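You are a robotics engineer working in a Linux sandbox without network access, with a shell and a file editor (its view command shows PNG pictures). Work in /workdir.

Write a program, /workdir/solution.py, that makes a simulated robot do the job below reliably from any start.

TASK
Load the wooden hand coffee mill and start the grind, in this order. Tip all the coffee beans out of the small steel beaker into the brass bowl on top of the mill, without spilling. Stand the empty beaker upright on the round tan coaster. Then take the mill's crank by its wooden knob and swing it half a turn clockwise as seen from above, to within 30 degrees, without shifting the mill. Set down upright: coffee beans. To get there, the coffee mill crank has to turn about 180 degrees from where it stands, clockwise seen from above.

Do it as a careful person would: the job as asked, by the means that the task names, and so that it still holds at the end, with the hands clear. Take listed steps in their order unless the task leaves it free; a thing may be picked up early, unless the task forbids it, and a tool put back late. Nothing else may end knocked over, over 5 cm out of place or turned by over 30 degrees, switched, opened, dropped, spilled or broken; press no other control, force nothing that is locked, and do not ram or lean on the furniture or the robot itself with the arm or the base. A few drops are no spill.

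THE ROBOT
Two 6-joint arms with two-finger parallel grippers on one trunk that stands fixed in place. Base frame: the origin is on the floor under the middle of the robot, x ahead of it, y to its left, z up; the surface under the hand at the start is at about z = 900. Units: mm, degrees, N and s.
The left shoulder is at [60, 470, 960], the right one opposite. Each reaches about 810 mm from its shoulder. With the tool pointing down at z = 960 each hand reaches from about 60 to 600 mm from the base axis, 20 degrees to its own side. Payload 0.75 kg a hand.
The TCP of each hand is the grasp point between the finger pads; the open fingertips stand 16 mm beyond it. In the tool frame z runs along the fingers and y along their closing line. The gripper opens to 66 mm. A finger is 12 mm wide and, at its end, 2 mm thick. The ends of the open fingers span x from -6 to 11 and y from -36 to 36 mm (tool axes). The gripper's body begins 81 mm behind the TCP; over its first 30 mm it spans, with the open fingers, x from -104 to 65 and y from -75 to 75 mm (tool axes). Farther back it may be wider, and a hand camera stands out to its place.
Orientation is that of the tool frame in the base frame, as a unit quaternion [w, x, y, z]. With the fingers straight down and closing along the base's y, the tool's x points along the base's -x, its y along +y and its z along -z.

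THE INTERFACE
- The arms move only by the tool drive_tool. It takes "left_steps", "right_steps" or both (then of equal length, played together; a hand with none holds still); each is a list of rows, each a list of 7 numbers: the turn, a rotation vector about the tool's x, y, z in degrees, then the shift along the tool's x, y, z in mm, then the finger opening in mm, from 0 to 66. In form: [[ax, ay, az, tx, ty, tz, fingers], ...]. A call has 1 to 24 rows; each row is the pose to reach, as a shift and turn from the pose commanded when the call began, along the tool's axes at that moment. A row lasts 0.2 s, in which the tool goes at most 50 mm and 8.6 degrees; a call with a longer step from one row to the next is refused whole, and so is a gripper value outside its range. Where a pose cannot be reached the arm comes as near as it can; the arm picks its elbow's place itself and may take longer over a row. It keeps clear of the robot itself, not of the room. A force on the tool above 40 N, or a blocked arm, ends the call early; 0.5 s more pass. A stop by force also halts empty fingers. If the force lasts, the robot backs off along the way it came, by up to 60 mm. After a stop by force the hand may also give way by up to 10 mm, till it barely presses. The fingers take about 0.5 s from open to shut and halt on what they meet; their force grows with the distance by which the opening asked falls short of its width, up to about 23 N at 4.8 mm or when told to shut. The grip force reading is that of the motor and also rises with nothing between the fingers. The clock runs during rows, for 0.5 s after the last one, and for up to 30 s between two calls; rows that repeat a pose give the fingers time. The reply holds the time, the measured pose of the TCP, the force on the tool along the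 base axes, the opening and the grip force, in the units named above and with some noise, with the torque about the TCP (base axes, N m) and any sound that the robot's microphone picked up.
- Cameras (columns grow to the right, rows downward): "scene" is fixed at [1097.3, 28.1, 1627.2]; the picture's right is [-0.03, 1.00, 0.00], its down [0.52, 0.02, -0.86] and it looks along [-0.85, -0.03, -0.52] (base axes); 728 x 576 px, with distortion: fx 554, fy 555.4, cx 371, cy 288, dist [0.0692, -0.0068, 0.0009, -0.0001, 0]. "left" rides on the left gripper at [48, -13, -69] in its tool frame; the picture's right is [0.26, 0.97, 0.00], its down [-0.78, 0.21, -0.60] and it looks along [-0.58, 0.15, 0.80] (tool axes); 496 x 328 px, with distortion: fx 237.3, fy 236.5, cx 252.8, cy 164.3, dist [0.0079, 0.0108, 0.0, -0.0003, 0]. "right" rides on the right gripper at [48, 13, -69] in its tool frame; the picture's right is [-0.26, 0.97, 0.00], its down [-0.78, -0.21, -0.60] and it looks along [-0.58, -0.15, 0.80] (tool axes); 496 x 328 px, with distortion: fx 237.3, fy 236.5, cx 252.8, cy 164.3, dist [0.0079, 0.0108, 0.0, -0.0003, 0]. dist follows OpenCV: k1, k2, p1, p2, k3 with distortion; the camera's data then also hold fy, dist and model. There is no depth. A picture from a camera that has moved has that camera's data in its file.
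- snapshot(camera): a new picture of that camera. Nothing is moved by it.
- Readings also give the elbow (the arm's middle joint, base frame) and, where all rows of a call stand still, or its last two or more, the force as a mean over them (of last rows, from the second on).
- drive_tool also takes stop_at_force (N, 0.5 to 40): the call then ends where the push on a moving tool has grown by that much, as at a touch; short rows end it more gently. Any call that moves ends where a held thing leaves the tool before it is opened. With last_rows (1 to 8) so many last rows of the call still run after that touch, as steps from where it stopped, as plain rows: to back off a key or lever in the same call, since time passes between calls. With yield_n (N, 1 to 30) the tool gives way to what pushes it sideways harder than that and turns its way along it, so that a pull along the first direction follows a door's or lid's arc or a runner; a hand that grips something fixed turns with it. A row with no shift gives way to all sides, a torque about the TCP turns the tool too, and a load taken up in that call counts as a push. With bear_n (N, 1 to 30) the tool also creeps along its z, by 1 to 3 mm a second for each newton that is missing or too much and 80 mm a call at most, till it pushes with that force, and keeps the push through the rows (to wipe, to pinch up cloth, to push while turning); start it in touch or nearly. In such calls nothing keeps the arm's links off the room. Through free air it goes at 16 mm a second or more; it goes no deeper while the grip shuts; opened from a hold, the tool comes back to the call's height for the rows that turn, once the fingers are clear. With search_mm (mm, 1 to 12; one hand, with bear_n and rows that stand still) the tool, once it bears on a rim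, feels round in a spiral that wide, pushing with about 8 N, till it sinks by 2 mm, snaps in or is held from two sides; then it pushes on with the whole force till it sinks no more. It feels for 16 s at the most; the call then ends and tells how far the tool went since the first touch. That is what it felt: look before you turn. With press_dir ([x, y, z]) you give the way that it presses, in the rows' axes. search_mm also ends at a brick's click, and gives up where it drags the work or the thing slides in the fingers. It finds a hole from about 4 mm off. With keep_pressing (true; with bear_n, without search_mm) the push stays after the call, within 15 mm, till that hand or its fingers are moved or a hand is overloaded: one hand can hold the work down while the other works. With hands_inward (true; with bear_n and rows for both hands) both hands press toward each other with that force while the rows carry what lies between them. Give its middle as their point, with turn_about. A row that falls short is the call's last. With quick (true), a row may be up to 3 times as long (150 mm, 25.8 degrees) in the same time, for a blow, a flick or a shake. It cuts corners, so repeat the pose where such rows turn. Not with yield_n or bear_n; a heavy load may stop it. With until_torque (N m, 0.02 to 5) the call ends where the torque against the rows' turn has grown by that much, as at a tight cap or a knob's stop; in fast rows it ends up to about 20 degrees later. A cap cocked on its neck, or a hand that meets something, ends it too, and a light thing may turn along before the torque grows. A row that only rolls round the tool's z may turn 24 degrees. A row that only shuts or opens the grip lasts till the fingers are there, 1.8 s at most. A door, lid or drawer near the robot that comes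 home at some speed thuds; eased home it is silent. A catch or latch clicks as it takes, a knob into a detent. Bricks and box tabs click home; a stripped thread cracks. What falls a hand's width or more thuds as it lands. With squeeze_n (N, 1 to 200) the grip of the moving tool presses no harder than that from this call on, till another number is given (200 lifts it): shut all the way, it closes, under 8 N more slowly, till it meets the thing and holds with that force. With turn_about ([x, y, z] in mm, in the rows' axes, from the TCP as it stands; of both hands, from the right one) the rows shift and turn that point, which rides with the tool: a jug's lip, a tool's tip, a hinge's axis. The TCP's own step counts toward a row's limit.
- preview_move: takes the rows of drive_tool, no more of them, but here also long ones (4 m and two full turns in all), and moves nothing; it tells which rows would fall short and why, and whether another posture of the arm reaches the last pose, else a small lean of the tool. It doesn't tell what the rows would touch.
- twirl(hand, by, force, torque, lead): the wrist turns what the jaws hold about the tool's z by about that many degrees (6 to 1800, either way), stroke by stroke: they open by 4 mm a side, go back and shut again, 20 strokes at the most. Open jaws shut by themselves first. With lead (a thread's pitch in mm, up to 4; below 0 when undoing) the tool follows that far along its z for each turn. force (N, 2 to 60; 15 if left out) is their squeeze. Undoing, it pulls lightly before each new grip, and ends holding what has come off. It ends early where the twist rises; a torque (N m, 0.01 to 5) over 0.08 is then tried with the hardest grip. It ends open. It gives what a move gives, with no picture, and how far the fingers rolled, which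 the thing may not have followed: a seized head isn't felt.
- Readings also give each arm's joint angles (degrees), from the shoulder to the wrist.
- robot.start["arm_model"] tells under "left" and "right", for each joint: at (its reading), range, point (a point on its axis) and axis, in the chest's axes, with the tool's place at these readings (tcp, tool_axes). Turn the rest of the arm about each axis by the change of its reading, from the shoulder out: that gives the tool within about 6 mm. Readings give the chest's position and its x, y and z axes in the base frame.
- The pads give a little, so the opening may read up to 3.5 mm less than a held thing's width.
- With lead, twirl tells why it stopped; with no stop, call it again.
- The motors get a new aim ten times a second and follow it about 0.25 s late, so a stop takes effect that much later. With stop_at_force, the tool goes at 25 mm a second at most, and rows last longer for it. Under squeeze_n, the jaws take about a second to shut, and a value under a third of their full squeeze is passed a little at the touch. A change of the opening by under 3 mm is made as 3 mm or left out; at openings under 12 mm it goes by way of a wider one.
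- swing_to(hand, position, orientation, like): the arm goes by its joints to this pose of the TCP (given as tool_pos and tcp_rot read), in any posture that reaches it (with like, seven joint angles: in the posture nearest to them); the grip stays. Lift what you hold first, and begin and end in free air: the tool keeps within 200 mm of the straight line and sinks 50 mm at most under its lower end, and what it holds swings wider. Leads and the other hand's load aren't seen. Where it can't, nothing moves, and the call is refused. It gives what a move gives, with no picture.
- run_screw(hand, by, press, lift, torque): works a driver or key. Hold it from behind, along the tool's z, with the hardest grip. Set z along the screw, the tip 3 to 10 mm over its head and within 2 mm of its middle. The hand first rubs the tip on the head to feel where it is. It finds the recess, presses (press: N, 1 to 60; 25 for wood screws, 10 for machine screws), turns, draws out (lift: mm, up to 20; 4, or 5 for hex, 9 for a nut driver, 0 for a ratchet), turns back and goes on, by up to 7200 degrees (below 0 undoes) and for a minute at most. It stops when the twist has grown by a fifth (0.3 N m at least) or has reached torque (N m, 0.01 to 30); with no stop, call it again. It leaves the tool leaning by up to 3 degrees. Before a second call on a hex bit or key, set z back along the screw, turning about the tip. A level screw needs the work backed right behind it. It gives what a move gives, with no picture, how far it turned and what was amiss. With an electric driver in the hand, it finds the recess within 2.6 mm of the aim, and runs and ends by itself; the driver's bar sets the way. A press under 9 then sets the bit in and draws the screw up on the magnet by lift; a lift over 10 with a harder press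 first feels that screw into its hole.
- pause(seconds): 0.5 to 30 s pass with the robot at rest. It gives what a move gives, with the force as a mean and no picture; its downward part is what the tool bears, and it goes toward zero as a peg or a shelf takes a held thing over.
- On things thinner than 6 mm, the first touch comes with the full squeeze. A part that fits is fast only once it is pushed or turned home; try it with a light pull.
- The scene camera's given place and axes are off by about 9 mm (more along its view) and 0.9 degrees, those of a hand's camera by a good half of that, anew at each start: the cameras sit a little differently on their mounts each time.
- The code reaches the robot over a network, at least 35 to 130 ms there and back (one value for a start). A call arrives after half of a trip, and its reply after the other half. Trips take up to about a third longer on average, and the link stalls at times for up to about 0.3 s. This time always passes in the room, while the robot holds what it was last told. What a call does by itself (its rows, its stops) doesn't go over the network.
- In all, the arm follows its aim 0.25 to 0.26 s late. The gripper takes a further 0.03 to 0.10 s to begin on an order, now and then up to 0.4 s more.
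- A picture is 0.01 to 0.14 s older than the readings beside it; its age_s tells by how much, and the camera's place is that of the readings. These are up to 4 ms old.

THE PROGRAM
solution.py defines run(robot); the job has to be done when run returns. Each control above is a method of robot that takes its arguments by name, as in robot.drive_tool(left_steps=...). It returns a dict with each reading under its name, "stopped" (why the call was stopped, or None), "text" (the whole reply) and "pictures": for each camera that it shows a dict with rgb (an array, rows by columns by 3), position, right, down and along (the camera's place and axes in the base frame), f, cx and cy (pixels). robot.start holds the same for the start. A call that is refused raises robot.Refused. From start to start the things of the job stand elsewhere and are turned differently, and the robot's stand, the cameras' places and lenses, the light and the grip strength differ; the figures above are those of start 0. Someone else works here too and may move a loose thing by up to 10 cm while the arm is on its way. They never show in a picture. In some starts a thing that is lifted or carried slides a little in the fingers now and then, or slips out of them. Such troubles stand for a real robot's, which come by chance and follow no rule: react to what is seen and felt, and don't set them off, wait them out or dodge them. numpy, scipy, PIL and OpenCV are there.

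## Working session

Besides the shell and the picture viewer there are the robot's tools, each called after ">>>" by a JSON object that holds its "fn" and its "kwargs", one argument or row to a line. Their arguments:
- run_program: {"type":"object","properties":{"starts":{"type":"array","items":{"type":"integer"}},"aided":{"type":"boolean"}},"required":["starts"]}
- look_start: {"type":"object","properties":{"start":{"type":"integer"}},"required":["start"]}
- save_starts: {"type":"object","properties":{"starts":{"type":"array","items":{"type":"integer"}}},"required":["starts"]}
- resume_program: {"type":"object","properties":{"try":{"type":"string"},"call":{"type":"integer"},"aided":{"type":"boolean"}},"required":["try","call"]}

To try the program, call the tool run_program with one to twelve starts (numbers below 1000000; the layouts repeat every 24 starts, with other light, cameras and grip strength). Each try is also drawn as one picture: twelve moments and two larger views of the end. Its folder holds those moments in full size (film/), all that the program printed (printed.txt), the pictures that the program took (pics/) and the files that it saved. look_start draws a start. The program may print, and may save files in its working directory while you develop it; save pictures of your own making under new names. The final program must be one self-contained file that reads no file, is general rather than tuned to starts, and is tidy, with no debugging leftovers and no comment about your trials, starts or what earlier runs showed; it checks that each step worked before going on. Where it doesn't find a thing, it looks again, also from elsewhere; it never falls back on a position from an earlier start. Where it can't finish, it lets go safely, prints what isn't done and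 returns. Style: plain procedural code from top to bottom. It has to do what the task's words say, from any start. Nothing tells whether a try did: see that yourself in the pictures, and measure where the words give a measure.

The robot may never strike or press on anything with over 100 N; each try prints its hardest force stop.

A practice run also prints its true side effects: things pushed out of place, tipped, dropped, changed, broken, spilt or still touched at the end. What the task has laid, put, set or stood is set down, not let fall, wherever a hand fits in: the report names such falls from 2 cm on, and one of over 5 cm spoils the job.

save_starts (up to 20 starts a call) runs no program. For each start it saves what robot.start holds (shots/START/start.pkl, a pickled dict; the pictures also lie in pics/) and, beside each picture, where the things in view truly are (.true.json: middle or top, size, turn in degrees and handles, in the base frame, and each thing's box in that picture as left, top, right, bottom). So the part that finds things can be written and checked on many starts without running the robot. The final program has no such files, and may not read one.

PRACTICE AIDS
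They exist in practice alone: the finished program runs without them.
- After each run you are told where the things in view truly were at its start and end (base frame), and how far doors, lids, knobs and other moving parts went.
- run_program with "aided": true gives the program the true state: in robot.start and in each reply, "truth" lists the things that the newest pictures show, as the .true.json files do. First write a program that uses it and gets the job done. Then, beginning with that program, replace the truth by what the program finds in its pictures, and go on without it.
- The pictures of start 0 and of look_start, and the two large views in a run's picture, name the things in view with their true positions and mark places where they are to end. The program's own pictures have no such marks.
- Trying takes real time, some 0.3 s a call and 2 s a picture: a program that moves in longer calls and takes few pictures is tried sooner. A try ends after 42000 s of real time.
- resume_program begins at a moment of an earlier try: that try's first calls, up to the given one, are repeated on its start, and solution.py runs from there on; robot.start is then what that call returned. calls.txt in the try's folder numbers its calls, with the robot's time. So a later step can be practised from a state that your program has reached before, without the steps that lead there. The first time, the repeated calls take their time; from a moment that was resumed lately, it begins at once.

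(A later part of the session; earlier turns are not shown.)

```bash
cd /workdir && python dev/sum.py 20 && wc -l src/*.py && cat build.sh
```

```text
9 n327 grips2 strokes11 g26.2 w 54.6 | Fcup.48#21l:pick_cup Mcup82#22l:pick_cup STOP155:left STOP170:left STOP186:left STOP202:left STOP218:left STOP234:left STOP250:left
10 n180 grips1 strokes5 g19.9 w 54.8 53.3 | Mmill28#3l:inspect_mill Mcoaster18#3l:inspect_mill Fcoaster.54#20l:stand_on_coaster Mcoaster18#21l:stand_on_coaster Ecoaster15#21l:stand_on_coaster
11 n161 grips1 strokes4 g33.5 w 54.1 | Mmill21#3l:inspect_mill Emill21#3l:inspect_mill Fcoaster.33#3l:inspect_mill Mcup14#5r:pick_cup Emill19#10l:load_mill
12 n239 grips3 strokes3 g27.9 w 54.7 55.9 54.7 54.0 54.7 56.2 | Fcup.56#29l:looks_empty Mcup24#35l:check_hold Fcoaster.52#37l:stand_on_coaster
13 n201 grips2 strokes4 g32.5 w 54.3 |
14 n151 grips1 strokes3 g26.2 w 54.6 | Fcoaster.43#2s:find Fcoaster.54#4l:inspect_mill Fcup.56#20l:looks_empty Fcoaster.54#23r:stand_on_coaster
15 n163 grips1 strokes4 g28.2 w 54.8 54.1 53.2 |
16 n180 grips1 strokes5 g33.2 w 54.8 | STOP138:left
17 n178 grips2 strokes3 g28.5 w 54.8 | Emill14#3l:inspect_mill Ecoaster21#3l:inspect_mill Ecoaster13#25r:stand_on_coaster Fcup.00#25r:stand_on_coaster
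18 n316 grips3 strokes9 g20.2 w 54.4 55.9 54.6 53.2 52.0 51.1 54.4 | Mcup26#7r:check_hold Ecup15#12r:check_hold Fcup.25#25l:pick_cup Mcup58#26l:pick_cup STOP181:left STOP196:left STOP210:left STOP225:left STOP241:left
19 n215 grips2 strokes3 g33.1 w 54.0 53.3 | Fcup.00#6r:pick_cup Fcup.00#9r:pick_cup Fcup.32#12r:pick_cup Fcoaster.50#36l:stand_on_coaster
20 n275 grips1 strokes10 g23.2 w 54.8 | Mmill15#3l:inspect_mill STOP117:left STOP133:left STOP149:left STOP165:left STOP182:left
  305 src/a_head.py
  161 src/b_motion.py
  449 src/c_vision.py
  140 src/d_look.py
  421 src/e_job.py
 1476 total
#!/bin/bash
# ./build.sh            -> the plain program;  ./build.sh dev [extra.py] -> with logging
cd /workdir
if [ "$1" = dev ]; then cat src/*.py $2 dev/z_log.py > solution.py; else cat src/*.py > solution.py; fi
python -m py_compile solution.py && wc -l solution.py
```

```bash
cd /workdir && cat src/a_head.py src/b_motion.py
```

```text
"""Load the hand coffee mill and start the grind.

The beaker, the mill and the coaster are found by fitting their outlines to the pictures. One Kalman
filter holds their places together with the errors of the joints and the cameras, so every picture
also calibrates the robot. Units: mm, degrees, N and s; rotations are 3 x 3 matrices.
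"""
from contextlib import suppress
from types import SimpleNamespace

import cv2
import numpy as np
from scipy.spatial.distance import cdist
from scipy.spatial.transform import Rotation

HANDS = ("left", "right")
OTHER = {"left": "right", "right": "left"}
X, Y, Z = np.eye(3)
TABLE = 900.0

# The arms.
SHOULDER = {"left": np.array([60.0, 470.0, 960.0]), "right": np.array([60.0, -470.0, 960.0])}
UPPER_ARM = np.array([59.55, 0.0, 300.0])
FOREARM, HAND_LENGTH, OPEN = 300.0, 199.7, 66.0
JOINT_SIGN = {"left": np.array([-1, 1, 1, -1, 1, -1]), "right": np.ones(6)}
JOINT_LOW = np.array([-120, -75, 20, -150, -98, -170])
JOINT_HIGH = np.array([120, 66, 164, 150, 120, 170])
FINGER_BALLS = [(4, 2, 11, 6), (3, 5, 0, 9), (2, 9, -15, 13), (0, 14, -33, 18), (0, 19, -55, 24)]
BODY_BALLS = [(8, -54, -98, 25), (8, -18, -98, 25), (8, 18, -98, 25), (8, 54, -98, 25), (48, -12, -77, 17),
              (48, 12, -77, 17), (36, 0, -100, 27), (-79, -8, -113, 26), (-79, 8, -113, 26), (-48, 0, -118, 24),
              (0, 0, -135, 38), (0, 0, -170, 38), (0, 0, -205, 42)]

# The things, each with its origin in the middle of its foot; the crank's is in the middle of its knob.
# A solid is (kind, r0, z0, r1, z1): a square box or a cone from radius r0 at z0 to r1 at z1. A cone names its sharp ends.
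CUP_HEIGHT, CUP_RIM, CUP_FOOT = 85.0, 31.0, 26.0
BOWL_TOP, BOWL_RIM = 160.8, 56.3
CRANK_LENGTH, CRANK_TOP, KNOB_RADIUS, KNOB_MIDDLE, KNOB_TOP = 70.0, 199.5, 12.0, 224.0, 244.0
COASTER_RADIUS, COASTER_HEIGHT = 47.0, 7.0
SOLIDS = {
    "mill": [("box", 64.7, 0, 64.7, 9.7), ("box", 57.7, 9.7, 57.7, 85.3), ("box", 61.8, 85.3, 61.8, 95.7),
             ("cone", 27.2, 100.8, 50.8, 124.2), ("cone", 50.8, 124.2, 53.8, 158)],
    "crank": [("cone foot", 7.5, -20, KNOB_RADIUS, -18), ("cone", KNOB_RADIUS, -18, KNOB_RADIUS, 17),
              ("cone top", KNOB_RADIUS, 18, 7.5, 20)],
    "cup": [("cone foot", CUP_FOOT, 0, CUP_RIM - 0.2, CUP_HEIGHT - 1)],
    "coaster": [("cone foot top", COASTER_RADIUS, 0, COASTER_RADIUS, COASTER_HEIGHT)],
}
RIMS = {"mill": (BOWL_RIM, BOWL_TOP, 1.65), "cup": (CUP_RIM - 0.8, CUP_HEIGHT - 0.6, 0.8)}

# The filter's state, with each part's standard deviation before the first picture.
PRIOR = {
    "left joints": [1.0, 0.6, 0.7, 2.2, 1.8, 4.0], "right joints": [1.0, 0.6, 0.7, 2.2, 1.8, 4.0],
    "left lens": [0.4] * 3, "right lens": [0.4] * 3, "scene lens": [0.7] * 3 + [10.0] * 3,
    "mill": [30.0, 30.0, 10.0], "bridge": [0.0], "crank": [10.0], "cup": [30.0, 30.0, 1.0], "coaster": [30.0, 30.0],
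    "grasp": [2.0] * 6,
}
ENDS = np.cumsum([len(sigma) for sigma in PRIOR.values()])
AT = {name: slice(end - len(PRIOR[name]), end) for name, end in zip(PRIOR, ENDS)}
JOINT_DRIFT = np.array([0.08, 0.08, 0.08, 0.3, 0.3, 0.4])
JOINT_PLAY = np.array([0.25, 0.04, 0.04, 0.2, 0.1, 0.2])
GOOD_FIT = {"mill": 0.45, "crank": 0.55, "cup": 0.58, "coaster": 0.55}
WORK_AREA = np.array([220.0, -540.0]), np.array([660.0, 440.0])
MIDDLE = {"mill": 130.0, "crank": 0.0, "cup": 55.0, "coaster": 45.0}

# The pour: by the beaker's tilt, how far its lip is from the mill's axis and how high over the bowl's rim.
POUR_TILT = [0, 30, 50, 65, 80, 95, 130]
POUR_RADIUS = [110, 85, 55, 38, 33, 32, 35]
POUR_HEIGHT = [50, 42, 34, 25, 15, 10, 9]
GRIP_HEIGHT, GRIP_WIDTH, KNOB_GRIP, KNOB_SQUEEZE = 47.0, 55.0, 232.0, 2.0


class Stuck(Exception):
    """A step cannot be done."""


class Stopped(Stuck):
    """The robot ended a move early."""


# ---------------------------------------------------------------- geometry

def unit(v):
    return v / np.maximum(np.linalg.norm(v, axis=-1, keepdims=True), 1e-9)


def turn(vector):
    """The rotation matrices of rotation vectors in degrees."""
    vector = np.asarray(vector, float)
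    return Rotation.from_rotvec(np.radians(vector).reshape(-1, 3)).as_matrix().reshape(vector.shape + (3,))


def about(axis, angle):
    return turn(np.asarray(angle, float)[..., None] * axis)


def turn_vector(rot):
    return np.degrees(Rotation.from_matrix(rot.reshape(-1, 3, 3)).as_rotvec()).reshape(rot.shape[:-1])


def inverse(rot):
    return np.swapaxes(rot, -1, -2)


def apply(rot, v):
    return (rot @ np.asarray(v, float)[..., None])[..., 0]


def wrap(angle):
    return (angle + 180) % 360 - 180


def azimuth(v):
    return np.degrees(np.arctan2(v[..., 1], v[..., 0]))


def toward(angle):
    """Level unit vectors at these azimuths."""
    a = np.radians(angle)
    return np.stack([np.cos(a), np.sin(a), 0 * a], -1)


def pointing(heading, pitch, roll=0.0):
    """The tool's rotation with its fingers along a heading, pitched down and rolled."""
    return about(Z, heading) @ about(Y, 90 + np.asarray(pitch)) @ about(Z, roll)


def grid(*axes):
    """All combinations of the given values, as one flat array for each axis."""
    return [a.ravel().astype(float) for a in np.meshgrid(*axes, indexing="ij")]


# ---------------------------------------------------------------- the arms' kinematics

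def forward(hand, q):
    """TCP, tool rotation, elbow and wrist for joint angles of shape (..., 6)."""
    q = np.moveaxis(np.asarray(q, float), -1, 0)
    upper = about(Z, q[0]) @ about(Y, q[1])
    fore = upper @ about(Y, q[2] - 90)
    rot = fore @ about(X, q[3]) @ about(Y, q[4]) @ about(X, q[5]) @ about(Y, 90)
    elbow = SHOULDER[hand] + upper @ UPPER_ARM
    wrist = elbow + fore[..., 0] * FOREARM
    return wrist + rot[..., 2] * HAND_LENGTH, rot, elbow, wrist


def joints_for(hand, pos, rot):
    """Joint angles for tool poses, with the forearm rolled by 90 degrees at most; NaN out of reach."""
    wrist = pos - rot[..., 2] * HAND_LENGTH - SHOULDER[hand]
    span, upper = np.linalg.norm(wrist, axis=-1), np.linalg.norm(UPPER_ARM)
    rise = np.degrees(np.arcsin(wrist[..., 2] / span))
    at_shoulder, at_wrist = (np.degrees(np.arccos(np.clip((a * a + span ** 2 - b * b) / (2 * a * span), -1, 1)))
                             for a, b in ((upper, FOREARM), (FOREARM, upper)))
    waist = azimuth(wrist)
    shoulder = np.degrees(np.arctan2(UPPER_ARM[2], UPPER_ARM[0])) - rise - at_shoulder
    elbow = 90 - rise + at_wrist - shoulder
    rest = inverse(about(Z, waist) @ about(Y, shoulder + elbow - 90)) @ rot @ about(Y, -90)
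    side = np.where(rest[..., 2, 0] > 0, -1, 1)
    bend = side * np.degrees(np.arccos(np.clip(rest[..., 0, 0], -1, 1)))
    twist = np.degrees(np.arctan2(side * rest[..., 1, 0], -side * rest[..., 2, 0] + 1e-7))
    rest = inverse(about(X, twist) @ about(Y, bend)) @ rest
    roll = np.degrees(np.arctan2(rest[..., 2, 1], rest[..., 1, 1]))
    q = np.stack([waist, shoulder, elbow, twist, bend, roll], -1)
    return np.where((span < upper + FOREARM - 4)[..., None], q, np.nan)


def nearest_wrist(q, like):
    """Of the two wrist postures that give the same pose, the one nearer to `like`."""
    flipped = np.concatenate([q[..., :3], wrap(q[..., 3:4] + 180), -q[..., 4:5], wrap(q[..., 5:] + 180)], -1)
    nearer = np.abs(flipped - like).sum(-1) < np.abs(q - like).sum(-1)
    return np.where(nearer[..., None], flipped, q)


def joint_path(hand, pos, rot, like=None):
    """Continuous joint angles along tool paths of shape (..., steps); NaN where they leave the joints' range."""
    q = joints_for(hand, pos, rot)
    for k in range(q.shape[-2]):
        like = q[..., k, :] = q[..., k, :] if like is None else nearest_wrist(q[..., k, :], like)
    return np.where(((q >= JOINT_LOW) & (q <= JOINT_HIGH)).all(-1, keepdims=True), q, np.nan)


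def read_joints(reply, hand):
    return np.delete(np.array(reply[f"{hand}_joint angles"], float), 2) * JOINT_SIGN[hand]


def read_pose(reply, hand):
    quaternion = np.roll(np.array(reply[f"{hand}_tcp_rot"], float), -1)
    return np.array(reply[f"{hand}_tool_pos"], float), Rotation.from_quat(quaternion).as_matrix()


def tool_pose(w, hand, x=None):
    """Where the tool truly is: its reading, corrected by the joints' errors."""
    x = w.x if x is None else x
    q = read_joints(w.reply, hand)
    pos, rot = read_pose(w.reply, hand)
    (read_pos, true_pos), (read_rot, true_rot), _, _ = forward(hand, [q, q + x[AT[f"{hand} joints"]]])
    return pos + true_pos - read_pos, true_rot @ read_rot.T @ rot


def true_joints(w, hand):
    return read_joints(w.reply, hand) + w.x[AT[f"{hand} joints"]]


def cup_in_tool(w, x=None):
    """The held beaker's foot and rotation in the tool's frame."""
    error = (w.x if x is None else x)[AT["grasp"]]
    pos, rot = w.grasp
    return turn(error[:3]) @ pos + error[3:], turn(error[:3]) @ rot


def thing_pose(w, name, x=None):
    """A thing's origin and rotation in the base frame."""
    x = w.x if x is None else x
    if name == "cup" and w.holder:
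        pos, rot = tool_pose(w, w.holder, x)
        foot, lean = cup_in_tool(w, x)
        return pos + rot @ foot, rot @ lean
    if name == "cup":
        return x[AT["cup"]] + TABLE * Z, np.eye(3)
    if name == "coaster":
        return np.r_[x[AT["coaster"]], TABLE], np.eye(3)
    foot, rot = np.r_[x[AT["mill"]][:2], TABLE], about(Z, x[AT[name]][-1])
    return foot + (name == "crank") * rot @ [CRANK_LENGTH, 0, KNOB_MIDDLE], rot


# ---------------------------------------------------------------- clearance

def arm_balls(hand, q, width):
    """Centres and radii of balls that cover the gripper and the forearm."""
    fingers = [(x, side * (y + width / 2), z, r) for x, y, z, r in FINGER_BALLS for side in (-1, 1)]
    local = np.array(fingers + BODY_BALLS, float)
    pos, rot, elbow, wrist = forward(hand, q)
    share = np.linspace(0.2, 1, 5)[:, None]
    forearm = wrist[..., None, :] + share * (elbow - wrist)[..., None, :]
    centres = np.concatenate([pos[..., None, :] + local[:, :3] @ inverse(rot), forearm], -2)
    return centres, np.r_[local[:, 3], np.full(5, 36.0)]


def cup_points():
    height, angle = grid(np.linspace(0, CUP_HEIGHT, 5), np.arange(0, 360, 24))
    radius = CUP_FOOT + (CUP_RIM - CUP_FOOT) * height / CUP_HEIGHT
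    return toward(angle) * radius[:, None] + height[:, None] * Z


def to_post(points, foot, radius, height):
    side = np.hypot(points[..., 0] - foot[0], points[..., 1] - foot[1]) - radius
    above = points[..., 2] - foot[2] - height
    return np.hypot(np.maximum(side, 0), np.maximum(above, 0)) + np.minimum(np.maximum(side, above), 0)


def to_rod(points, a, b, radius):
    along = np.clip(((points - a) * (b - a)).sum(-1) / ((b - a) ** 2).sum(-1), 0, 1)
    return np.linalg.norm(points - a - along[..., None] * (b - a), axis=-1) - radius


def to_things(w, points, skip=()):
    """Distance from points to the table, the things on it, and the clutter that may stand beyond them."""
    gaps = [np.full(points.shape[:-1], 300.0)]
    if "table" not in skip:
        gaps.append(points[..., 2] - TABLE)
    if "mill" in w.known:
        foot, rot = thing_pose(w, "mill")
        corner = np.abs((points - foot) @ rot) - [65, 65, 97]
        gaps.append(np.linalg.norm(np.maximum(corner, 0), axis=-1) + np.minimum(corner.max(-1), 0))
        gaps.append(to_post(points, foot, BOWL_RIM + 2, BOWL_TOP + 2))
        gaps.append(to_post(points, foot, 8, CRANK_TOP + 1))
        if "crank" in w.known:
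            bridge = foot + 176 * Z
            gaps.append(to_rod(points, bridge, bridge + 48 * toward(w.x[AT["mill"]][2] + w.x[AT["bridge"]][0]), 8))
            if "crank" not in skip:
                knob = thing_pose(w, "crank")[0]
                gaps.append(to_rod(points, foot + 196 * Z, knob - 28 * Z, 7))
                gaps.append(to_rod(points, knob - 19 * Z, knob + 12 * Z, KNOB_RADIUS + 1))
        else:
            gaps.append(to_post(points, foot, CRANK_LENGTH + KNOB_RADIUS, KNOB_TOP))
    if "cup" in w.known and not w.holder and "cup" not in skip:
        gaps.append(to_post(points, thing_pose(w, "cup")[0], CUP_RIM, CUP_HEIGHT))
    if "unseen" not in skip:
        # Until a thing is found it may be anywhere; beyond the work there may be jugs and taller appliances.
        for name, height in (("mill", KNOB_TOP), ("cup", CUP_HEIGHT)):
            if name not in w.known:
                gaps.append(np.maximum(points[..., 2] - TABLE - height, 230 - points[..., 0]))
        for beyond, height in ((660, 180), (760, 500)):
            gaps.append(np.maximum(points[..., 2] - TABLE - height, beyond - points[..., 0]))
    return np.min(gaps, 0)


def clearance(w, hand, q, skip=()):
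    """The least distance of an arm and its load from everything else; negative where q is NaN."""
    valid = ~np.isnan(q).any(-1)
    gap = np.full(valid.shape, -100.0)
    if not valid.any():
        return gap
    q = q[valid]
    centres, radii = arm_balls(hand, q, GRIP_WIDTH if w.holder == hand else OPEN)
    gaps = [to_things(w, centres, skip) - radii]
    if "other arm" not in skip:
        for posture in [true_joints(w, OTHER[hand]), *w.arms[OTHER[hand]].ahead]:
            others, sizes = arm_balls(OTHER[hand], posture, OPEN)
            apart = cdist(centres.reshape(-1, 3), others) - sizes - 15
            gaps.append(apart.min(1).reshape(centres.shape[:-1]) - radii)
    gaps.append(to_post(centres, SHOULDER[hand], 70, 60)[:, :-5] - radii[:-5])
    if w.holder == hand:
        foot, lean = cup_in_tool(w)
        pos, rot, _, _ = forward(hand, q)
        gaps.append(to_things(w, pos[:, None] + (foot + cup_points() @ lean.T) @ inverse(rot), skip))
    gap[valid] = np.concatenate(gaps, -1).min(-1)
    return gap


# ---------------------------------------------------------------- moving

def friction_lag(hand, q, sense):
    """How far each joint stays above its command, by the way it last moved (sense from -1 to 1)."""
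    reach = np.linalg.norm((forward(hand, q)[3] - SHOULDER[hand])[:2])
    rising = np.array([-0.12, -0.33 + 0.0014 * reach, -0.05, -0.3, -0.2, -0.3])
    falling = np.array([0.12, 0.2 + 0.005 * reach, 0.9, 0.3, 0.6, 0.3])
    return (rising * (1 + sense) + falling * (1 - sense)) / 2


def commanded_pose(w, hand, aim):
    """The pose to ask for so that the joints come to read `aim`."""
    arm = w.arms[hand]
    arm.sense = np.clip(arm.sense + (aim - arm.aim) / 0.12, -1, 1)
    arm.aim = aim
    return forward(hand, aim - friction_lag(hand, aim, arm.sense))[:2]


def check_arrival(w, hand):
    """Raises if the move ended early, which leaves the joints free of friction, or if the beaker is lost."""
    arm = w.arms[hand]
    if w.reply["stopped"]:
        arm.aim, arm.sense = read_joints(w.reply, hand), np.zeros(6)
        arm.command = commanded_pose(w, hand, arm.aim)
        raise Stopped(w.reply["stopped"])
    if np.linalg.norm(read_pose(w.reply, hand)[0] - forward(hand, arm.aim)[0]) > 45:
        raise Stuck(f"the {hand} arm fell short")
    if w.holder == hand and arm.opening < OPEN and not holds_cup(w, hand):
        raise Stuck("the beaker slipped from the fingers")


def swing(w, hand, goal):
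    """Moves by the joints, through free air, to true joint angles; in two halves if the robot refuses the whole."""
    arm, start = w.arms[hand], aimed_joints(w, hand)
    before = arm.aim, arm.sense
    pos, rot = commanded_pose(w, hand, goal - w.x[AT[f"{hand} joints"]])
    try:
        w.reply = w.robot.swing_to(hand=hand, position=pos.tolist(),
                                   orientation=np.roll(Rotation.from_matrix(rot).as_quat(), 1).tolist(),
                                   like=np.insert(arm.aim * JOINT_SIGN[hand], 2, 0).tolist())
    except w.robot.Refused:
        arm.aim, arm.sense = before
        if np.abs(goal - start).max() < 10:
            raise Stuck(f"the {hand} arm cannot swing there")
        swing(w, hand, (start + goal) / 2)
        return swing(w, hand, goal)
    arm.command = pos, rot
    check_arrival(w, hand)


def drive(w, hand, poses, **options):
    """Sends tool poses, as the motors read them, and checks that they were played."""
    arm = w.arms[hand]
    for first in range(0, len(poses), 24):
        part, (origin, axes) = poses[first:first + 24], arm.command
        rows = [np.r_[turn_vector(axes.T @ rot), (pos - origin) @ axes, arm.opening].tolist() for pos, rot in part]
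        w.reply = w.robot.drive_tool(**{f"{hand}_steps": rows}, **options)
        arm.command = part[-1]
        if w.reply["stopped"]:
            break
    check_arrival(w, hand)


def follow(w, hand, path, mm=22.0, degrees=5.0):
    """Moves through true joint angles, by at most so much in a row, allowing for the joints' errors and friction."""
    arm, poses = w.arms[hand], []
    for goal in path - w.x[AT[f"{hand} joints"]]:
        pos, rot, _, _ = forward(hand, np.linspace(arm.aim, goal, 9))
        rows = 8 * max(np.linalg.norm(np.diff(pos, axis=0), axis=1).max() / mm,
                       np.linalg.norm(turn_vector(inverse(rot[:-1]) @ rot[1:]), axis=1).max() / degrees,
                       np.abs(goal - arm.aim).max() / 80)
        poses += [commanded_pose(w, hand, q) for q in np.linspace(arm.aim, goal, int(rows) + 2)[1:]]
    drive(w, hand, poses)


def aimed_joints(w, hand):
    return w.arms[hand].aim + w.x[AT[f"{hand} joints"]]


def glide(w, hand, pos, rot, **speed):
    """Moves the tool through true poses."""
    path = joint_path(hand, pos, np.broadcast_to(rot, pos.shape + (3,)), aimed_joints(w, hand))
    if np.isnan(path).any():
        raise Stuck(f"the {hand} arm cannot reach")
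    follow(w, hand, path, **speed)


def shift(w, hand, offset, **speed):
    """Moves the tool along a straight line."""
    pos, rot, _, _ = forward(hand, aimed_joints(w, hand))
    steps = int(np.linalg.norm(offset) / 12) + 2
    glide(w, hand, np.linspace(pos, pos + offset, steps)[1:], rot, **speed)


def set_fingers(w, hand, opening, **options):
    w.arms[hand].opening = opening
    drive(w, hand, [w.arms[hand].command] * 4, **options)
    return w.reply[f"{hand}_width"]


def detours(hand, q):
    """A posture itself, and the same raised, drawn back toward the shoulder and turned to point away from it."""
    pos, rot, _, _ = forward(hand, q)
    up, back, straighten = grid([0, 50, 120, 200, 280], [0, 70, 160], [0, 1])
    outward = unit((pos - SHOULDER[hand]) * [1, 1, 0])
    shifted = pos + up[:, None] * Z - back[:, None] * outward
    turned = about(Z, straighten * wrap(azimuth(outward) - azimuth(rot[:, 2]))) @ rot
    options = joint_path(hand, shifted[1:, None], turned[1:, None], q)[:, 0]
    return np.vstack([q, options[~np.isnan(options).any(1)]])


def leg_cost(w, hand, start, end, least):
    """The cost of straight legs in joint space: their length, more near things, endless under the least clearance."""
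    start, end = np.broadcast_arrays(start, end)
    q = np.moveaxis(np.linspace(start, end, 18), 0, -2)
    gap = clearance(w, hand, q)
    pos, rot, _, _ = forward(hand, q)
    step = np.linalg.norm(np.diff(pos, axis=-2), axis=-1) + np.abs(end - start).sum(-1, keepdims=True) / 30
    cost = (step * (1 + (np.maximum(50 - np.minimum(gap[..., 1:], gap[..., :-1]), 0) / 12) ** 2)).sum(-1)
    allowed = gap.min(-1) > least
    if w.holder == hand:
        upright = (rot @ cup_in_tool(w)[1])[..., 2, 2].min(-1)
        allowed &= (upright > 0.8) | w.emptied
        cost += 1500 * (1 - upright)
    return np.where(allowed, cost, np.inf)


def travel(w, hand, goal):
    """Moves to a posture along the cheapest way that keeps clear of everything."""
    start = aimed_joints(w, hand)
    if np.abs(goal - start).max() < 0.5:
        return
    least = min(12, clearance(w, hand, np.array([start, goal])).min() - 3)
    if not w.holder == hand and leg_cost(w, hand, start, goal, 45) < np.inf:
        path = [goal]
    else:
        first, last = detours(hand, start), detours(hand, goal)
        cost = (leg_cost(w, hand, start, first, least)[:, None] + leg_cost(w, hand, last, goal, least)
                + np.array([leg_cost(w, hand, q, last, least) for q in first]))
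        if np.isinf(cost.min()):
            raise Stuck(f"the {hand} arm finds no free way")
        i, j = np.unravel_index(cost.argmin(), cost.shape)
        path = [first[i]] * int(i > 0) + [last[j]] * int(j > 0) + [goal]
    for q in path:
        swing(w, hand, q)


def awkwardness(q):
    """A penalty for joint paths of shape (n, steps, 6) with fast, cramped or stretched joints."""
    q = np.nan_to_num(q)
    haste = np.maximum(np.abs(np.diff(q, axis=-2)).max((-1, -2), initial=0) - 12, 0)
    straight_wrist = np.maximum(15 - np.abs(q[..., 4]).min(-1), 0)
    cramped = np.maximum(12 - np.minimum(q - JOINT_LOW, JOINT_HIGH - q).min((-1, -2)), 0)
    stretched = np.interp(q[..., 2].min(-1), [24, 36, 50], [30, 6, 0])
    return 0.6 * haste + 0.3 * straight_wrist + 0.3 * cramped + stretched


def path_merit(w, hand, q, enough, skip=()):
    """Rates joint paths by their clearance, up to `enough`, and by their ease."""
    return np.minimum(clearance(w, hand, q, skip).min(-1), enough) - awkwardness(q)
```

```bash
cd /workdir && cat src/c_vision.py
```

```text
# ---------------------------------------------------------------- pictures

def make_view(picture):
    """A picture with its lens; `rot` turns base axes into the camera's right, down and along."""
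    left, _, right = np.linalg.svd(np.array([picture["right"], picture["down"], picture["along"]], float))
    rgb = np.asarray(picture["rgb"], np.float32)[..., :3]
    return SimpleNamespace(
        rot=left @ right, eye=np.array(picture["position"], float),
        focal=np.array([picture["f"], picture.get("fy", picture["f"])]), centre=np.array([picture["cx"], picture["cy"]]),
        dist=np.array(picture.get("dist", [0] * 5), float), image=cv2.GaussianBlur(rgb, (0, 0), 0.55) / 140,
        fingers=np.zeros(rgb.shape[:2], np.float32))


def project(view, points):
    local = (points - view.eye) @ view.rot.T
    depth = np.maximum(local[..., 2], 1.0)
    x, y = local[..., 0] / depth, local[..., 1] / depth
    k1, k2, p1, p2, k3 = view.dist
    r2 = np.minimum(x * x + y * y, 3)
    gain = 1 + r2 * (k1 + r2 * (k2 + r2 * k3))
    bent = np.stack([x * gain + 2 * p1 * x * y + p2 * (r2 + 2 * x * x),
                     y * gain + 2 * p2 * x * y + p1 * (r2 + 2 * y * y)], -1)
    return bent * view.focal + view.centre


def sample(image, pixels):
    """The image's channels at pixels of shape (n, ..., 2)."""
    where = pixels.astype(np.float32).reshape(len(pixels), -1, 2)
    values = cv2.remap(image, where, None, cv2.INTER_LINEAR, borderMode=cv2.BORDER_REPLICATE)
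    return values.reshape(pixels.shape[:-1] + (-1,))


def in_picture(view, pixels):
    inside = ((pixels > 3) & (pixels < np.array(view.fingers.shape[::-1]) - 4)).all(-1)
    return inside & (sample(view.fingers, pixels)[..., 0] < 0.5)


def edge_normals(view, points, tangents, outward):
    """The pixels of edge points, and unit vectors across the edge there that point outward."""
    pixels = project(view, points)
    along = unit(project(view, points + 0.2 * tangents) - pixels)
    across = np.stack([along[..., 1], -along[..., 0]], -1)
    sign = ((project(view, points + 0.2 * outward) - pixels) * across).sum(-1, keepdims=True)
    return pixels, np.where(sign < 0, -across, across)


def find_edges(view, pixels, normals, polarity, reach):
    """Along each normal, the offset of the likeliest edge and its strength from 0 to 1.

    Polarity 1 asks for an edge that gets brighter outward, -1 for one that gets darker, 0 for any.
    """
    steps = np.arange(-reach - 1, reach + 1.1, 0.5)
    line = pixels[:, None] + steps[:, None] * normals[:, None]
    aside = (normals[:, ::-1] * [1, -1])[:, None]
    profile = sum(sample(view.image, line + k * aside) for k in (-1, 0, 1)) / 3
    change = profile[:, 2:] - profile[:, :-2]
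    slope = np.where(polarity[:, None] == 0, np.linalg.norm(change, axis=2), polarity[:, None] * change.sum(2) * 0.58)
    middle = slope[:, 1:-1]
    peaks = (middle >= slope[:, :-2]) & (middle > slope[:, 2:])
    merit = peaks * np.sqrt(np.maximum(middle, 0)) * np.exp(-(steps[2:-2] / reach) ** 2)
    best, row = merit.argmax(1) + 1, np.arange(len(pixels))
    before, top, after = (slope[row, best + k] for k in (-1, 0, 1))
    offset = steps[best + 1] + 0.5 * np.clip(0.5 * (before - after) / np.minimum(before - 2 * top + after, -1e-6), -1, 1)
    return offset, np.clip(top / 0.1, 0, 1) * (merit.max(1) > 0)


def robust_step(misfit, value, weights, prior, reach):
    """Lowers the weighted misfit in pixels plus the prior's pull to zero; gives the value and its information."""
    scale = max(0.5, reach / 4)
    for _ in range(3):
        now = misfit(value)
        slopes = np.stack([(misfit(value + step) - now) / 0.01 for step in 0.01 * np.eye(len(value))], 1)
        weighted = slopes * (weights / (1 + (now / scale) ** 2) / (2 * scale) ** 2)[:, None]
        information = slopes.T @ weighted + prior
        value = value - np.linalg.solve(information, weighted.T @ now + prior @ value)
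    return value, information


def finger_edges(width):
    """Points, tangents and outward directions along the outline of the two fingers, in the tool's frame."""
    lines = [((8.75, 0, 16), (-0.96, -0.08, 15.85), Z, np.linspace(0.25, 0.75, 6)),
             ((-0.96, -0.08, 15.85), (-15.5, 3.96, -24), -Y, np.linspace(0.08, 1, 14)),
             ((8.75, 2.06, 16), (16.8, 19.4, -24), Z, np.linspace(0.08, 0.7, 14))]
    edges = []
    for mirror in ([1, 1, 1], [1, -1, 1]):
        for a, b, outward, shares in lines:
            a, b = (np.array([a, b]) + width / 2 * Y) * mirror
            edges += [(a + share * (b - a), unit(b - a), outward * mirror) for share in shares]
    return np.array(edges).transpose(1, 0, 2)


def find_mount(picture, reply, hand):
    """A hand camera's place and rotation in the tool's frame, from the fingers in its picture."""
    view = make_view(picture)
    pos, rot = read_pose(reply, hand)
    eye, axes = rot.T @ (view.eye - pos), view.rot @ rot
    points, tangents, outward = finger_edges(reply[f"{hand}_width"])
    view.image = 0.5 * np.log(view.image + 0.1)

    def mounted(error):
        view.eye, view.rot = eye + error[3:], axes @ turn(error[:3])
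        return view

    error, prior = np.zeros(6), np.diag(np.array([0.5] * 3 + [4.5] * 3) ** -2)
    for reach in (40, 30, 20, 12, 8, 5, 3, 2, 2):
        if reach == 3:
            view.image = make_view(picture).image
        pixels, normals = edge_normals(mounted(error), points, tangents, outward)
        offset, strength = find_edges(view, pixels, normals, np.ones(len(points)), reach)
        error, _ = robust_step(lambda e: ((project(mounted(e), points) - pixels) * normals).sum(1) - offset,
                               error, strength, prior, reach)
    mounted(error)
    return SimpleNamespace(eye=view.eye, rot=view.rot, quality=np.mean((np.abs(offset) < 1) & (strength > 0.2)))


def finger_mask(view, mount, width):
    lens = SimpleNamespace(**{**vars(view), "eye": mount.eye, "rot": mount.rot})
    corners = np.array([(8.75, 0, 16), (8.75, 2, 16), (-1, 0, 16), (-24, 6.5, -48), (22, 30, -48), (22, 6, -48)])
    mask = np.zeros_like(view.fingers)
    for mirror in ([1, 1, 1], [1, -1, 1]):
        cv2.fillConvexPoly(mask, cv2.convexHull(project(lens, (corners + width / 2 * Y) * mirror).astype(np.int32)), 1)
    return cv2.dilate(mask, np.ones((7, 7)))


def camera_pose(w, view, x=None):
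    """A camera's place and rotation, as the filter has them."""
    x = w.x if x is None else x
    error = x[AT[f"{view.camera} lens"]]
    if view.camera == "scene":
        return view.given.eye + error[3:], view.given.rot @ turn(error[:3])
    pos, rot = tool_pose(w, view.camera, x)
    mount, tilt, tips = w.mounts[view.camera], turn(error), 10 * Z
    return pos + rot @ (tips + tilt @ (mount.eye - tips)), mount.rot @ (rot @ tilt).T


def snapshot(w, camera):
    """A new picture, with the arms at rest; the joints' errors may have changed with the posture since the last."""
    w.reply = w.robot.pause(seconds=0.6)
    for hand in HANDS:
        q, at = read_joints(w.reply, hand), AT[f"{hand} joints"]
        moved = np.abs(q - w.pictured[hand])
        drift = min(np.linalg.norm(moved) / 100, 1.5) + 0.03
        w.cov[at, at] += np.diag(JOINT_DRIFT ** 2 * drift + np.minimum(moved / 2, JOINT_PLAY) ** 2)
        w.pictured[hand] = q
    picture = w.robot.snapshot(camera=camera)["pictures"][camera]
    view = make_view(picture)
    view.camera, view.given = camera, SimpleNamespace(eye=view.eye, rot=view.rot)
    if camera not in ("scene", w.holder):
        view.fingers = finger_mask(view, w.mounts[camera], w.reply[f"{camera}_width"])
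    view.eye, view.rot = camera_pose(w, view)
    return view


# ---------------------------------------------------------------- outlines of the things

def box_edges(solid, eye):
    _, half, low, _, high = solid
    edges, shares = [], np.linspace(-0.9, 0.9, 10)[:, None]
    for angle in (0, 90, 180, 270):
        face, along = toward(angle), toward(angle + 90)
        seen = eye @ face > half
        for height, cap_seen in ((low, eye[2] < low), (high, eye[2] > high)):
            if seen or cap_seen:
                edges.append((half * (face + shares * along) + height * Z, along, face, 0))
        if seen != (eye @ along > half):
            edges.append((half * (face + along) + np.arange(low + 5, high, 8)[:, None] * Z, Z, face, 0))
    return edges


def cone_edges(solid, eye, ends):
    _, r0, low, r1, high = solid
    flare = (r1 - r0) / (high - low)
    radius_at_eye, edges = r0 + flare * (eye[2] - low), []
    around = toward(np.arange(0, 360, 7.5 if r0 > 20 else 15))
    for end, radius, height, cap_seen in (("foot", r0, low, eye[2] < low), ("top", r1, high, eye[2] > high)):
        out = around[(around @ eye > radius_at_eye) != cap_seen]
        if end in ends:
            edges.append((radius * out + height * Z, np.cross(Z, out), out, 0))
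    if abs(radius_at_eye) < np.hypot(eye[0], eye[1]):
        heights = np.arange(low + 2.5, high, 4 if r0 > 20 else 2)[:, None]
        for side in (-1, 1):
            out = toward(azimuth(eye) + side * np.degrees(np.arccos(radius_at_eye / np.hypot(eye[0], eye[1]))))
            edges.append(((r0 + flare * (heights - low)) * out + heights * Z, unit(flare * out + Z), out, 0))
    return edges


def rim_edges(rim, eye, focal):
    """The two sides of a thin bright rim; blur keeps them about a pixel from its middle at least."""
    radius, height, half = rim
    out = toward(np.arange(0, 360, 6))
    middle, tangent = radius * out + height * Z, np.cross(Z, out)
    across = unit(np.cross(eye - middle, tangent))
    across *= np.sign((across * out).sum(1, keepdims=True) + 1e-9)
    half = np.hypot(half, 0.75 * np.linalg.norm(eye - height * Z) / focal)
    return [(middle - half * across, tangent, across, 1), (middle + half * across, tangent, across, -1)]


def blocked(points, eye, solid):
    """Whether a solid stands between each point and the eye."""
    kind, r0, low, r1, high = solid
    flare = (r1 - r0) / (high - low)
    faces = toward(np.arange(0, 360, 90 if kind == "box" else 15)) - flare * Z
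    limits = np.r_[np.full(len(faces), r0 - flare * low), high, -low] - 0.9
    faces = np.vstack([faces, Z, -Z])
    rate = (eye - points) @ faces.T + 1e-9
    crossing = (limits - points @ faces.T) / rate
    return np.where(rate < 0, crossing, 0).max(-1) < np.where(rate > 0, crossing, 1).min(-1)


def outline(name, eye, focal):
    """Points, tangents, outward directions and polarities of a thing's edges, seen from an eye in its frame."""
    edges, rims = [], []
    open_top = name in RIMS and unit(eye - RIMS[name][1] * Z)[2] > 0.15
    if open_top:
        rims = rim_edges(RIMS[name], eye, focal)
    for solid in SOLIDS[name]:
        ends = solid[0] + (" top" if name == "cup" and not open_top else "")
        edges += box_edges(solid, eye) if solid[0] == "box" else cone_edges(solid, eye, ends)
    if name == "crank" and eye[2] > 100:
        along = np.arange(-60, -10, 3)[:, None] * X + (CRANK_TOP - KNOB_MIDDLE) * Z
        edges += [(along + 6 * side * Y, X, side * Y, -1) for side in (-1, 1)]
    points, tangents, outward, polarity = (
        np.vstack([np.broadcast_to(edge[k], edge[0].shape) for edge in rims + edges]) for k in range(4))
    hidden = np.any([blocked(points, eye, solid) for solid in SOLIDS[name]], 0)
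    hidden[:sum(len(rim[0]) for rim in rims)] = False
    return points[~hidden], tangents[~hidden], outward[~hidden], polarity[~hidden, 0]


def in_sight(w, camera, eye, name, points):
    """Whether points of a thing are seen past the other things and the arms."""
    seen = np.ones(points.shape[:-1], bool)
    for other in sorted(w.known - {name, "coaster"}):
        foot, rot = thing_pose(w, other)
        for solid in SOLIDS[other]:
            seen &= ~blocked((points - foot) @ rot, (eye - foot) @ rot, solid)
    for hand in HANDS:
        if hand != camera:
            for centre, radius in zip(*arm_balls(hand, true_joints(w, hand), w.reply[f"{hand}_width"])):
                seen &= to_rod(centre, points, eye, radius) > 0
    return seen


def seen_outline(w, view, name, foot, rot):
    """The part of a thing's outline that the picture can show, relative to its foot, and its share of the whole."""
    points, tangents, outward, polarity = outline(name, (view.eye - foot) @ rot, view.focal[0])
    points, tangents, outward = points @ rot.T, tangents @ rot.T, outward @ rot.T
    seen = in_picture(view, project(view, foot + points)) & in_sight(w, view.camera, view.eye, name, foot + points)
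    return points[seen], tangents[seen], outward[seen], polarity[seen], seen.mean()


# ---------------------------------------------------------------- fitting, searching and the filter

def pose_slopes(w, view, name, x):
    """How a thing's turn and shift against the camera change with the filter's state."""
    def relative(state):
        eye, axes = camera_pose(w, view, state)
        foot, rot = thing_pose(w, name, state)
        return (axes @ (foot - eye)) @ view.rot, view.rot.T @ axes @ rot

    foot, rot = relative(x)
    parts = [f"{view.camera} lens", f"{view.camera} joints", name, "mill" if name == "crank" else name]
    parts += [f"{w.holder} joints", "grasp"] if name == "cup" and w.holder else []
    slopes = np.zeros((6, len(x)))
    for part in set(parts) & set(AT):
        for k in range(AT[part].start, AT[part].stop):
            moved_foot, moved_rot = relative(x + 0.01 * (np.arange(len(x)) == k))
            slopes[:, k] = np.r_[turn_vector(moved_rot @ rot.T), moved_foot - foot] / 0.01
    return slopes


def edge_field(view, blur):
    """For each pixel the brightness slope, and the direction of the colour edge as a doubled angle."""
    soft = cv2.GaussianBlur(view.image, (0, 0), blur)
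    slope_x, slope_y = (cv2.Sobel(soft, cv2.CV_32F, dx, 1 - dx, scale=1 / 8) for dx in (1, 0))
    field = np.dstack([part.sum(2) for part in (slope_x, slope_y, slope_x ** 2 - slope_y ** 2, 2 * slope_x * slope_y)])
    size = np.sqrt(np.hypot(field[..., 2], field[..., 3]))[..., None] + 0.025
    return field / np.dstack([1.7 * size, 1.7 * size, size ** 2, size ** 2])


def match(view, field, name, feet, rots):
    """How well the picture's edges suit a thing's outline in each of some poses near each other."""
    rots = np.broadcast_to(rots, (len(feet), 3, 3))
    middle, rot = feet.mean(0), rots[len(rots) // 2]
    edges = outline(name, (view.eye - middle) @ rot, view.focal[0])
    points, tangents, outward, polarity = (part[edges[3] >= 0] for part in edges)
    nx, ny = edge_normals(view, middle + points @ rot.T, tangents @ rot.T, outward @ rot.T)[1].T
    pixels = project(view, feet[:, None] + points @ inverse(rots))
    gx, gy, along, askew = np.moveaxis(sample(field, pixels), -1, 0)
    suits = np.where(polarity > 0, gx * nx + gy * ny, along * (nx * nx - ny * ny) + askew * 2 * nx * ny)
    return (suits * in_picture(view, pixels)).mean(1)


def refine(w, view, name, pose, error, prior, reaches):
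    """Improves the turn and shift of a thing's pose by the picture's edges, sought within ever fewer pixels."""
    foot, rot = pose
    for reach in reaches:
        turned = turn(error[:3])
        points, tangents, outward, polarity, share = seen_outline(w, view, name, foot + error[3:], turned @ rot)
        if len(points) < 15:
            return SimpleNamespace(quality=0.0, share=0.0, surprise=0.0, error=0 * error, information=prior)
        pixels, normals = edge_normals(view, foot + error[3:] + points, tangents, outward)
        offset, strength = find_edges(view, pixels, normals, polarity, reach)
        points = points @ turned

        def misfit(e):
            return ((project(view, foot + e[3:] + points @ turn(e[:3]).T) - pixels) * normals).sum(1) - offset

        error, information = robust_step(misfit, error, strength, prior, reach)
    return SimpleNamespace(quality=np.mean(np.minimum(2 * strength, 1) * np.exp(-(misfit(error) / 0.9) ** 2)),
                           share=share, surprise=error @ prior @ error, error=error, information=information)


def swivelled(view, name, pose, error, prior):
    """A rim fits however the rest is turned about it: gives the likeliest such turn and shift."""
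    foot, rot = pose
    turns = error[:3] + np.stack(grid(np.arange(-4, 5), np.arange(-4, 5), np.arange(-14, 15, 2) * (name == "mill")), 1)
    rim = RIMS[name][1] * rot[:, 2]
    errors = np.unique(np.hstack([turns, error[3:] + turn(error[:3]) @ rim - turn(turns) @ rim]), axis=0)
    scores = match(view, edge_field(view, 0.9), name, foot + errors[:, 3:], turn(errors[:, :3]) @ rot)
    return errors[np.argmax(scores - 0.003 * (errors @ prior * errors).sum(1))]


def credit(result):
    return result.quality - 0.003 * result.surprise


def fit(w, view, name, x, cov, guess=None):
    """Fits a thing's outline, from its place in the state x or in a guess. Gives the new state and how well it fits."""
    view.eye, view.rot = camera_pose(w, view, x)
    pose, slopes = thing_pose(w, name, x), pose_slopes(w, view, name, x)
    ray = pose[0] - view.eye
    spread = slopes @ cov @ slopes.T + np.diag([0.3] * 3 + [0.4] * 3) ** 2
    spread[3:, 3:] += np.outer(ray, ray) * 0.005 ** 2
    prior, error = np.linalg.inv(spread), np.zeros(6) if guess is None else slopes @ (guess - x)
    blur = np.sqrt(np.trace(spread[3:, 3:])) * view.focal[0] / max(np.linalg.norm(ray), 100) * (guess is None)
    result = refine(w, view, name, pose, error, prior, [r for r in (10, 8, 6, 4) if r < 2.5 * blur + 2] + [3, 2, 2])
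    if name in RIMS and result.quality > 0.3:
        error = swivelled(view, name, pose, result.error, prior)
        result = max(result, refine(w, view, name, pose, error, prior, [3, 2, 2]), key=credit)
    gain = cov @ slopes.T @ prior
    result.x = x + gain @ result.error
    result.cov = cov - gain @ (spread - np.linalg.inv(result.information)) @ gain.T
    return result


def reset(x, cov, part, value, sigma):
    """The filter's state with one part set anew."""
    x, cov, at = x.copy(), cov.copy(), AT[part]
    x[at], cov[at, :], cov[:, at] = value, 0, 0
    cov[at, at] = np.diag(np.square(sigma))
    return x, cov


def colours(view, points):
    """Median brightness, blueness and greenness (as logarithms) at groups of points of shape (n, m, 3)."""
    red, green, blue = np.moveaxis(np.log(sample(view.image, project(view, points)) + 0.06), -1, 0)
    return np.moveaxis(np.median([(red + green) / 2, blue - red, green - red], axis=-1), 0, -1)


def looks_like(view, name, feet):
    """From 0 to 1, how well the colours at these places suit a thing that stands there."""
    ring = toward(np.arange(0, 360, 30))
    spots = np.stack(grid(np.arange(280, 620, 20), np.arange(-350, 350, 20), [TABLE]), 1)
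    spots = spots[in_picture(view, project(view, spots))]
    if len(spots) < 10:
        return np.ones(len(feet))
    table = colours(view, spots[:, None])
    table = np.median(table[table[:, 0] >= np.percentile(table[:, 0], 45)], 0)

    def shade(radius, height):
        return (colours(view, feet[:, None] + radius * ring + height * Z) - table).T

    def above(value, low, high):
        return np.clip((value - low) / (high - low), 0, 1)

    if name == "mill":
        light, blue, _ = shade(45, 70)
        return above(-light, 0.05, 0.3) * above(-blue - table[1], 0.05, 0.2)
    if name == "cup":
        light, blue, green = shade(17, CUP_HEIGHT)
        return above(-light, 0.1, 0.4) * above(0.45 - np.abs(blue + table[1]) - np.abs(green + table[2]), 0, 0.15)
    (light, blue, green), (_, blue_around, _) = shade(38, COASTER_HEIGHT), shade(60, 0)
    return above(blue_around - blue, 0.02, 0.1) * above(light, -0.9, -0.6) * above(green, -0.3, -0.18)


def distinct(scores, places, count, apart):
    """The best few places that are not too near a better one."""
    chosen = []
    for place in np.asarray(places)[np.argsort(scores)[::-1][:300]]:
        if len(chosen) < count and all(np.linalg.norm((place - other)[:2]) > apart for other in chosen):
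            chosen.append(place)
    return chosen


def fit_nearby(w, view, name, reach):
    """The best fit of a thing that has stayed in its place, though the arms' errors may show it some way off."""
    view.eye, view.rot = camera_pose(w, view)
    foot, rot = thing_pose(w, name)
    ray = foot + MIDDLE[name] * rot[:, 2] - view.eye
    side = unit(np.cross(Z, ray))
    axes = np.array([side, np.cross(unit(ray), side), unit(ray)])
    across = np.arange(-reach, reach + 1, max(3 * np.linalg.norm(ray) / view.focal[0], 1.2))
    offsets = np.stack(grid(across, across, np.arange(-15, 16, 5)), 1)
    scores = match(view, edge_field(view, 1.6), name, foot + offsets @ axes, rot)
    if name == "crank":
        face = np.stack(grid([-8, 0, 8], [-12, -4, 4, 12], [0]), 1)
        red, _, blue = np.log(sample(view.image, project(view, foot + (offsets[:, None] + face) @ axes)) + 0.06).T
        scores -= (red - blue > 0.15).mean(0) < 0.9
    slopes = pose_slopes(w, view, name, w.x)[3:]
    gain = w.cov @ slopes.T @ np.linalg.inv(slopes @ w.cov @ slopes.T + 0.01 * np.eye(3))
    guesses = [None] + [w.x + gain @ (offset @ axes) for offset in distinct(scores, offsets, 3, 5)]
    result = max((fit(w, view, name, w.x, w.cov, guess) for guess in guesses), key=credit)
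    result.quality *= result.surprise < 30 and result.share > 0.35
    return result


def likely_places(view, name, low, high):
    """The few places (x, y, yaw) in a rectangle of the table where a thing's outline suits the picture best."""
    distance = np.linalg.norm(np.r_[(low + high) / 2, TABLE + 50] - view.eye)
    step = np.clip(3 * distance / view.focal[0], 3, 5)
    field, scores, places = edge_field(view, 0.5 * step * view.focal[0] / distance), [], []
    for corner in zip(*grid(np.arange(low[0], high[0], 60), np.arange(low[1], high[1], 60))):
        feet = np.stack(grid(np.arange(0, 60, step), np.arange(0, 60, step), [TABLE]), 1) + [*corner, 0]
        feet = feet[in_picture(view, project(view, feet + SOLIDS[name][-1][4] / 2 * Z)) & (feet[:, :2] <= high).all(1)
                    & (np.linalg.norm(feet + MIDDLE[name] * Z - view.eye, axis=1) > 80 + MIDDLE[name] / 4)]
        feet = feet[looks_like(view, name, feet) > 0.3] if len(feet) else feet
        for yaw in (np.arange(-45, 45, 9) if name == "mill" else [0]) if len(feet) else []:
            score = match(view, field, name, feet, about(Z, yaw))
            scores.append(score.max())
            places.append([*feet[score.argmax(), :2], yaw])
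    return distinct(scores, places, 4, 12)


def search(w, view, name, low, high):
    """The best fit of a thing that may stand anywhere in a rectangle of the table."""
    view.eye, view.rot = camera_pose(w, view)
    best = SimpleNamespace(quality=0.0, share=0.0, surprise=0.0)
    for x, y, yaw in likely_places(view, name, low, high):
        raised = COASTER_HEIGHT * ("coaster" in w.known and np.linalg.norm(w.x[AT["coaster"]] - [x, y]) < 35)
        yaw += 90 * round((w.x[AT["mill"]][2] - yaw) / 90)
        value, sigma = {"mill": ([x, y, yaw], [25, 25, 6]), "cup": ([x, y, raised], [20, 20, 1]),
                        "coaster": ([x, y], [20, 20])}[name]
        result = fit(w, view, name, *reset(w.x, w.cov, name, value, sigma))
        if result.share > 0.45:
            result.quality *= looks_like(view, name, np.array([[x, y, TABLE]]))[0] ** 0.3
            best = max(best, result, key=credit)
    return best
```

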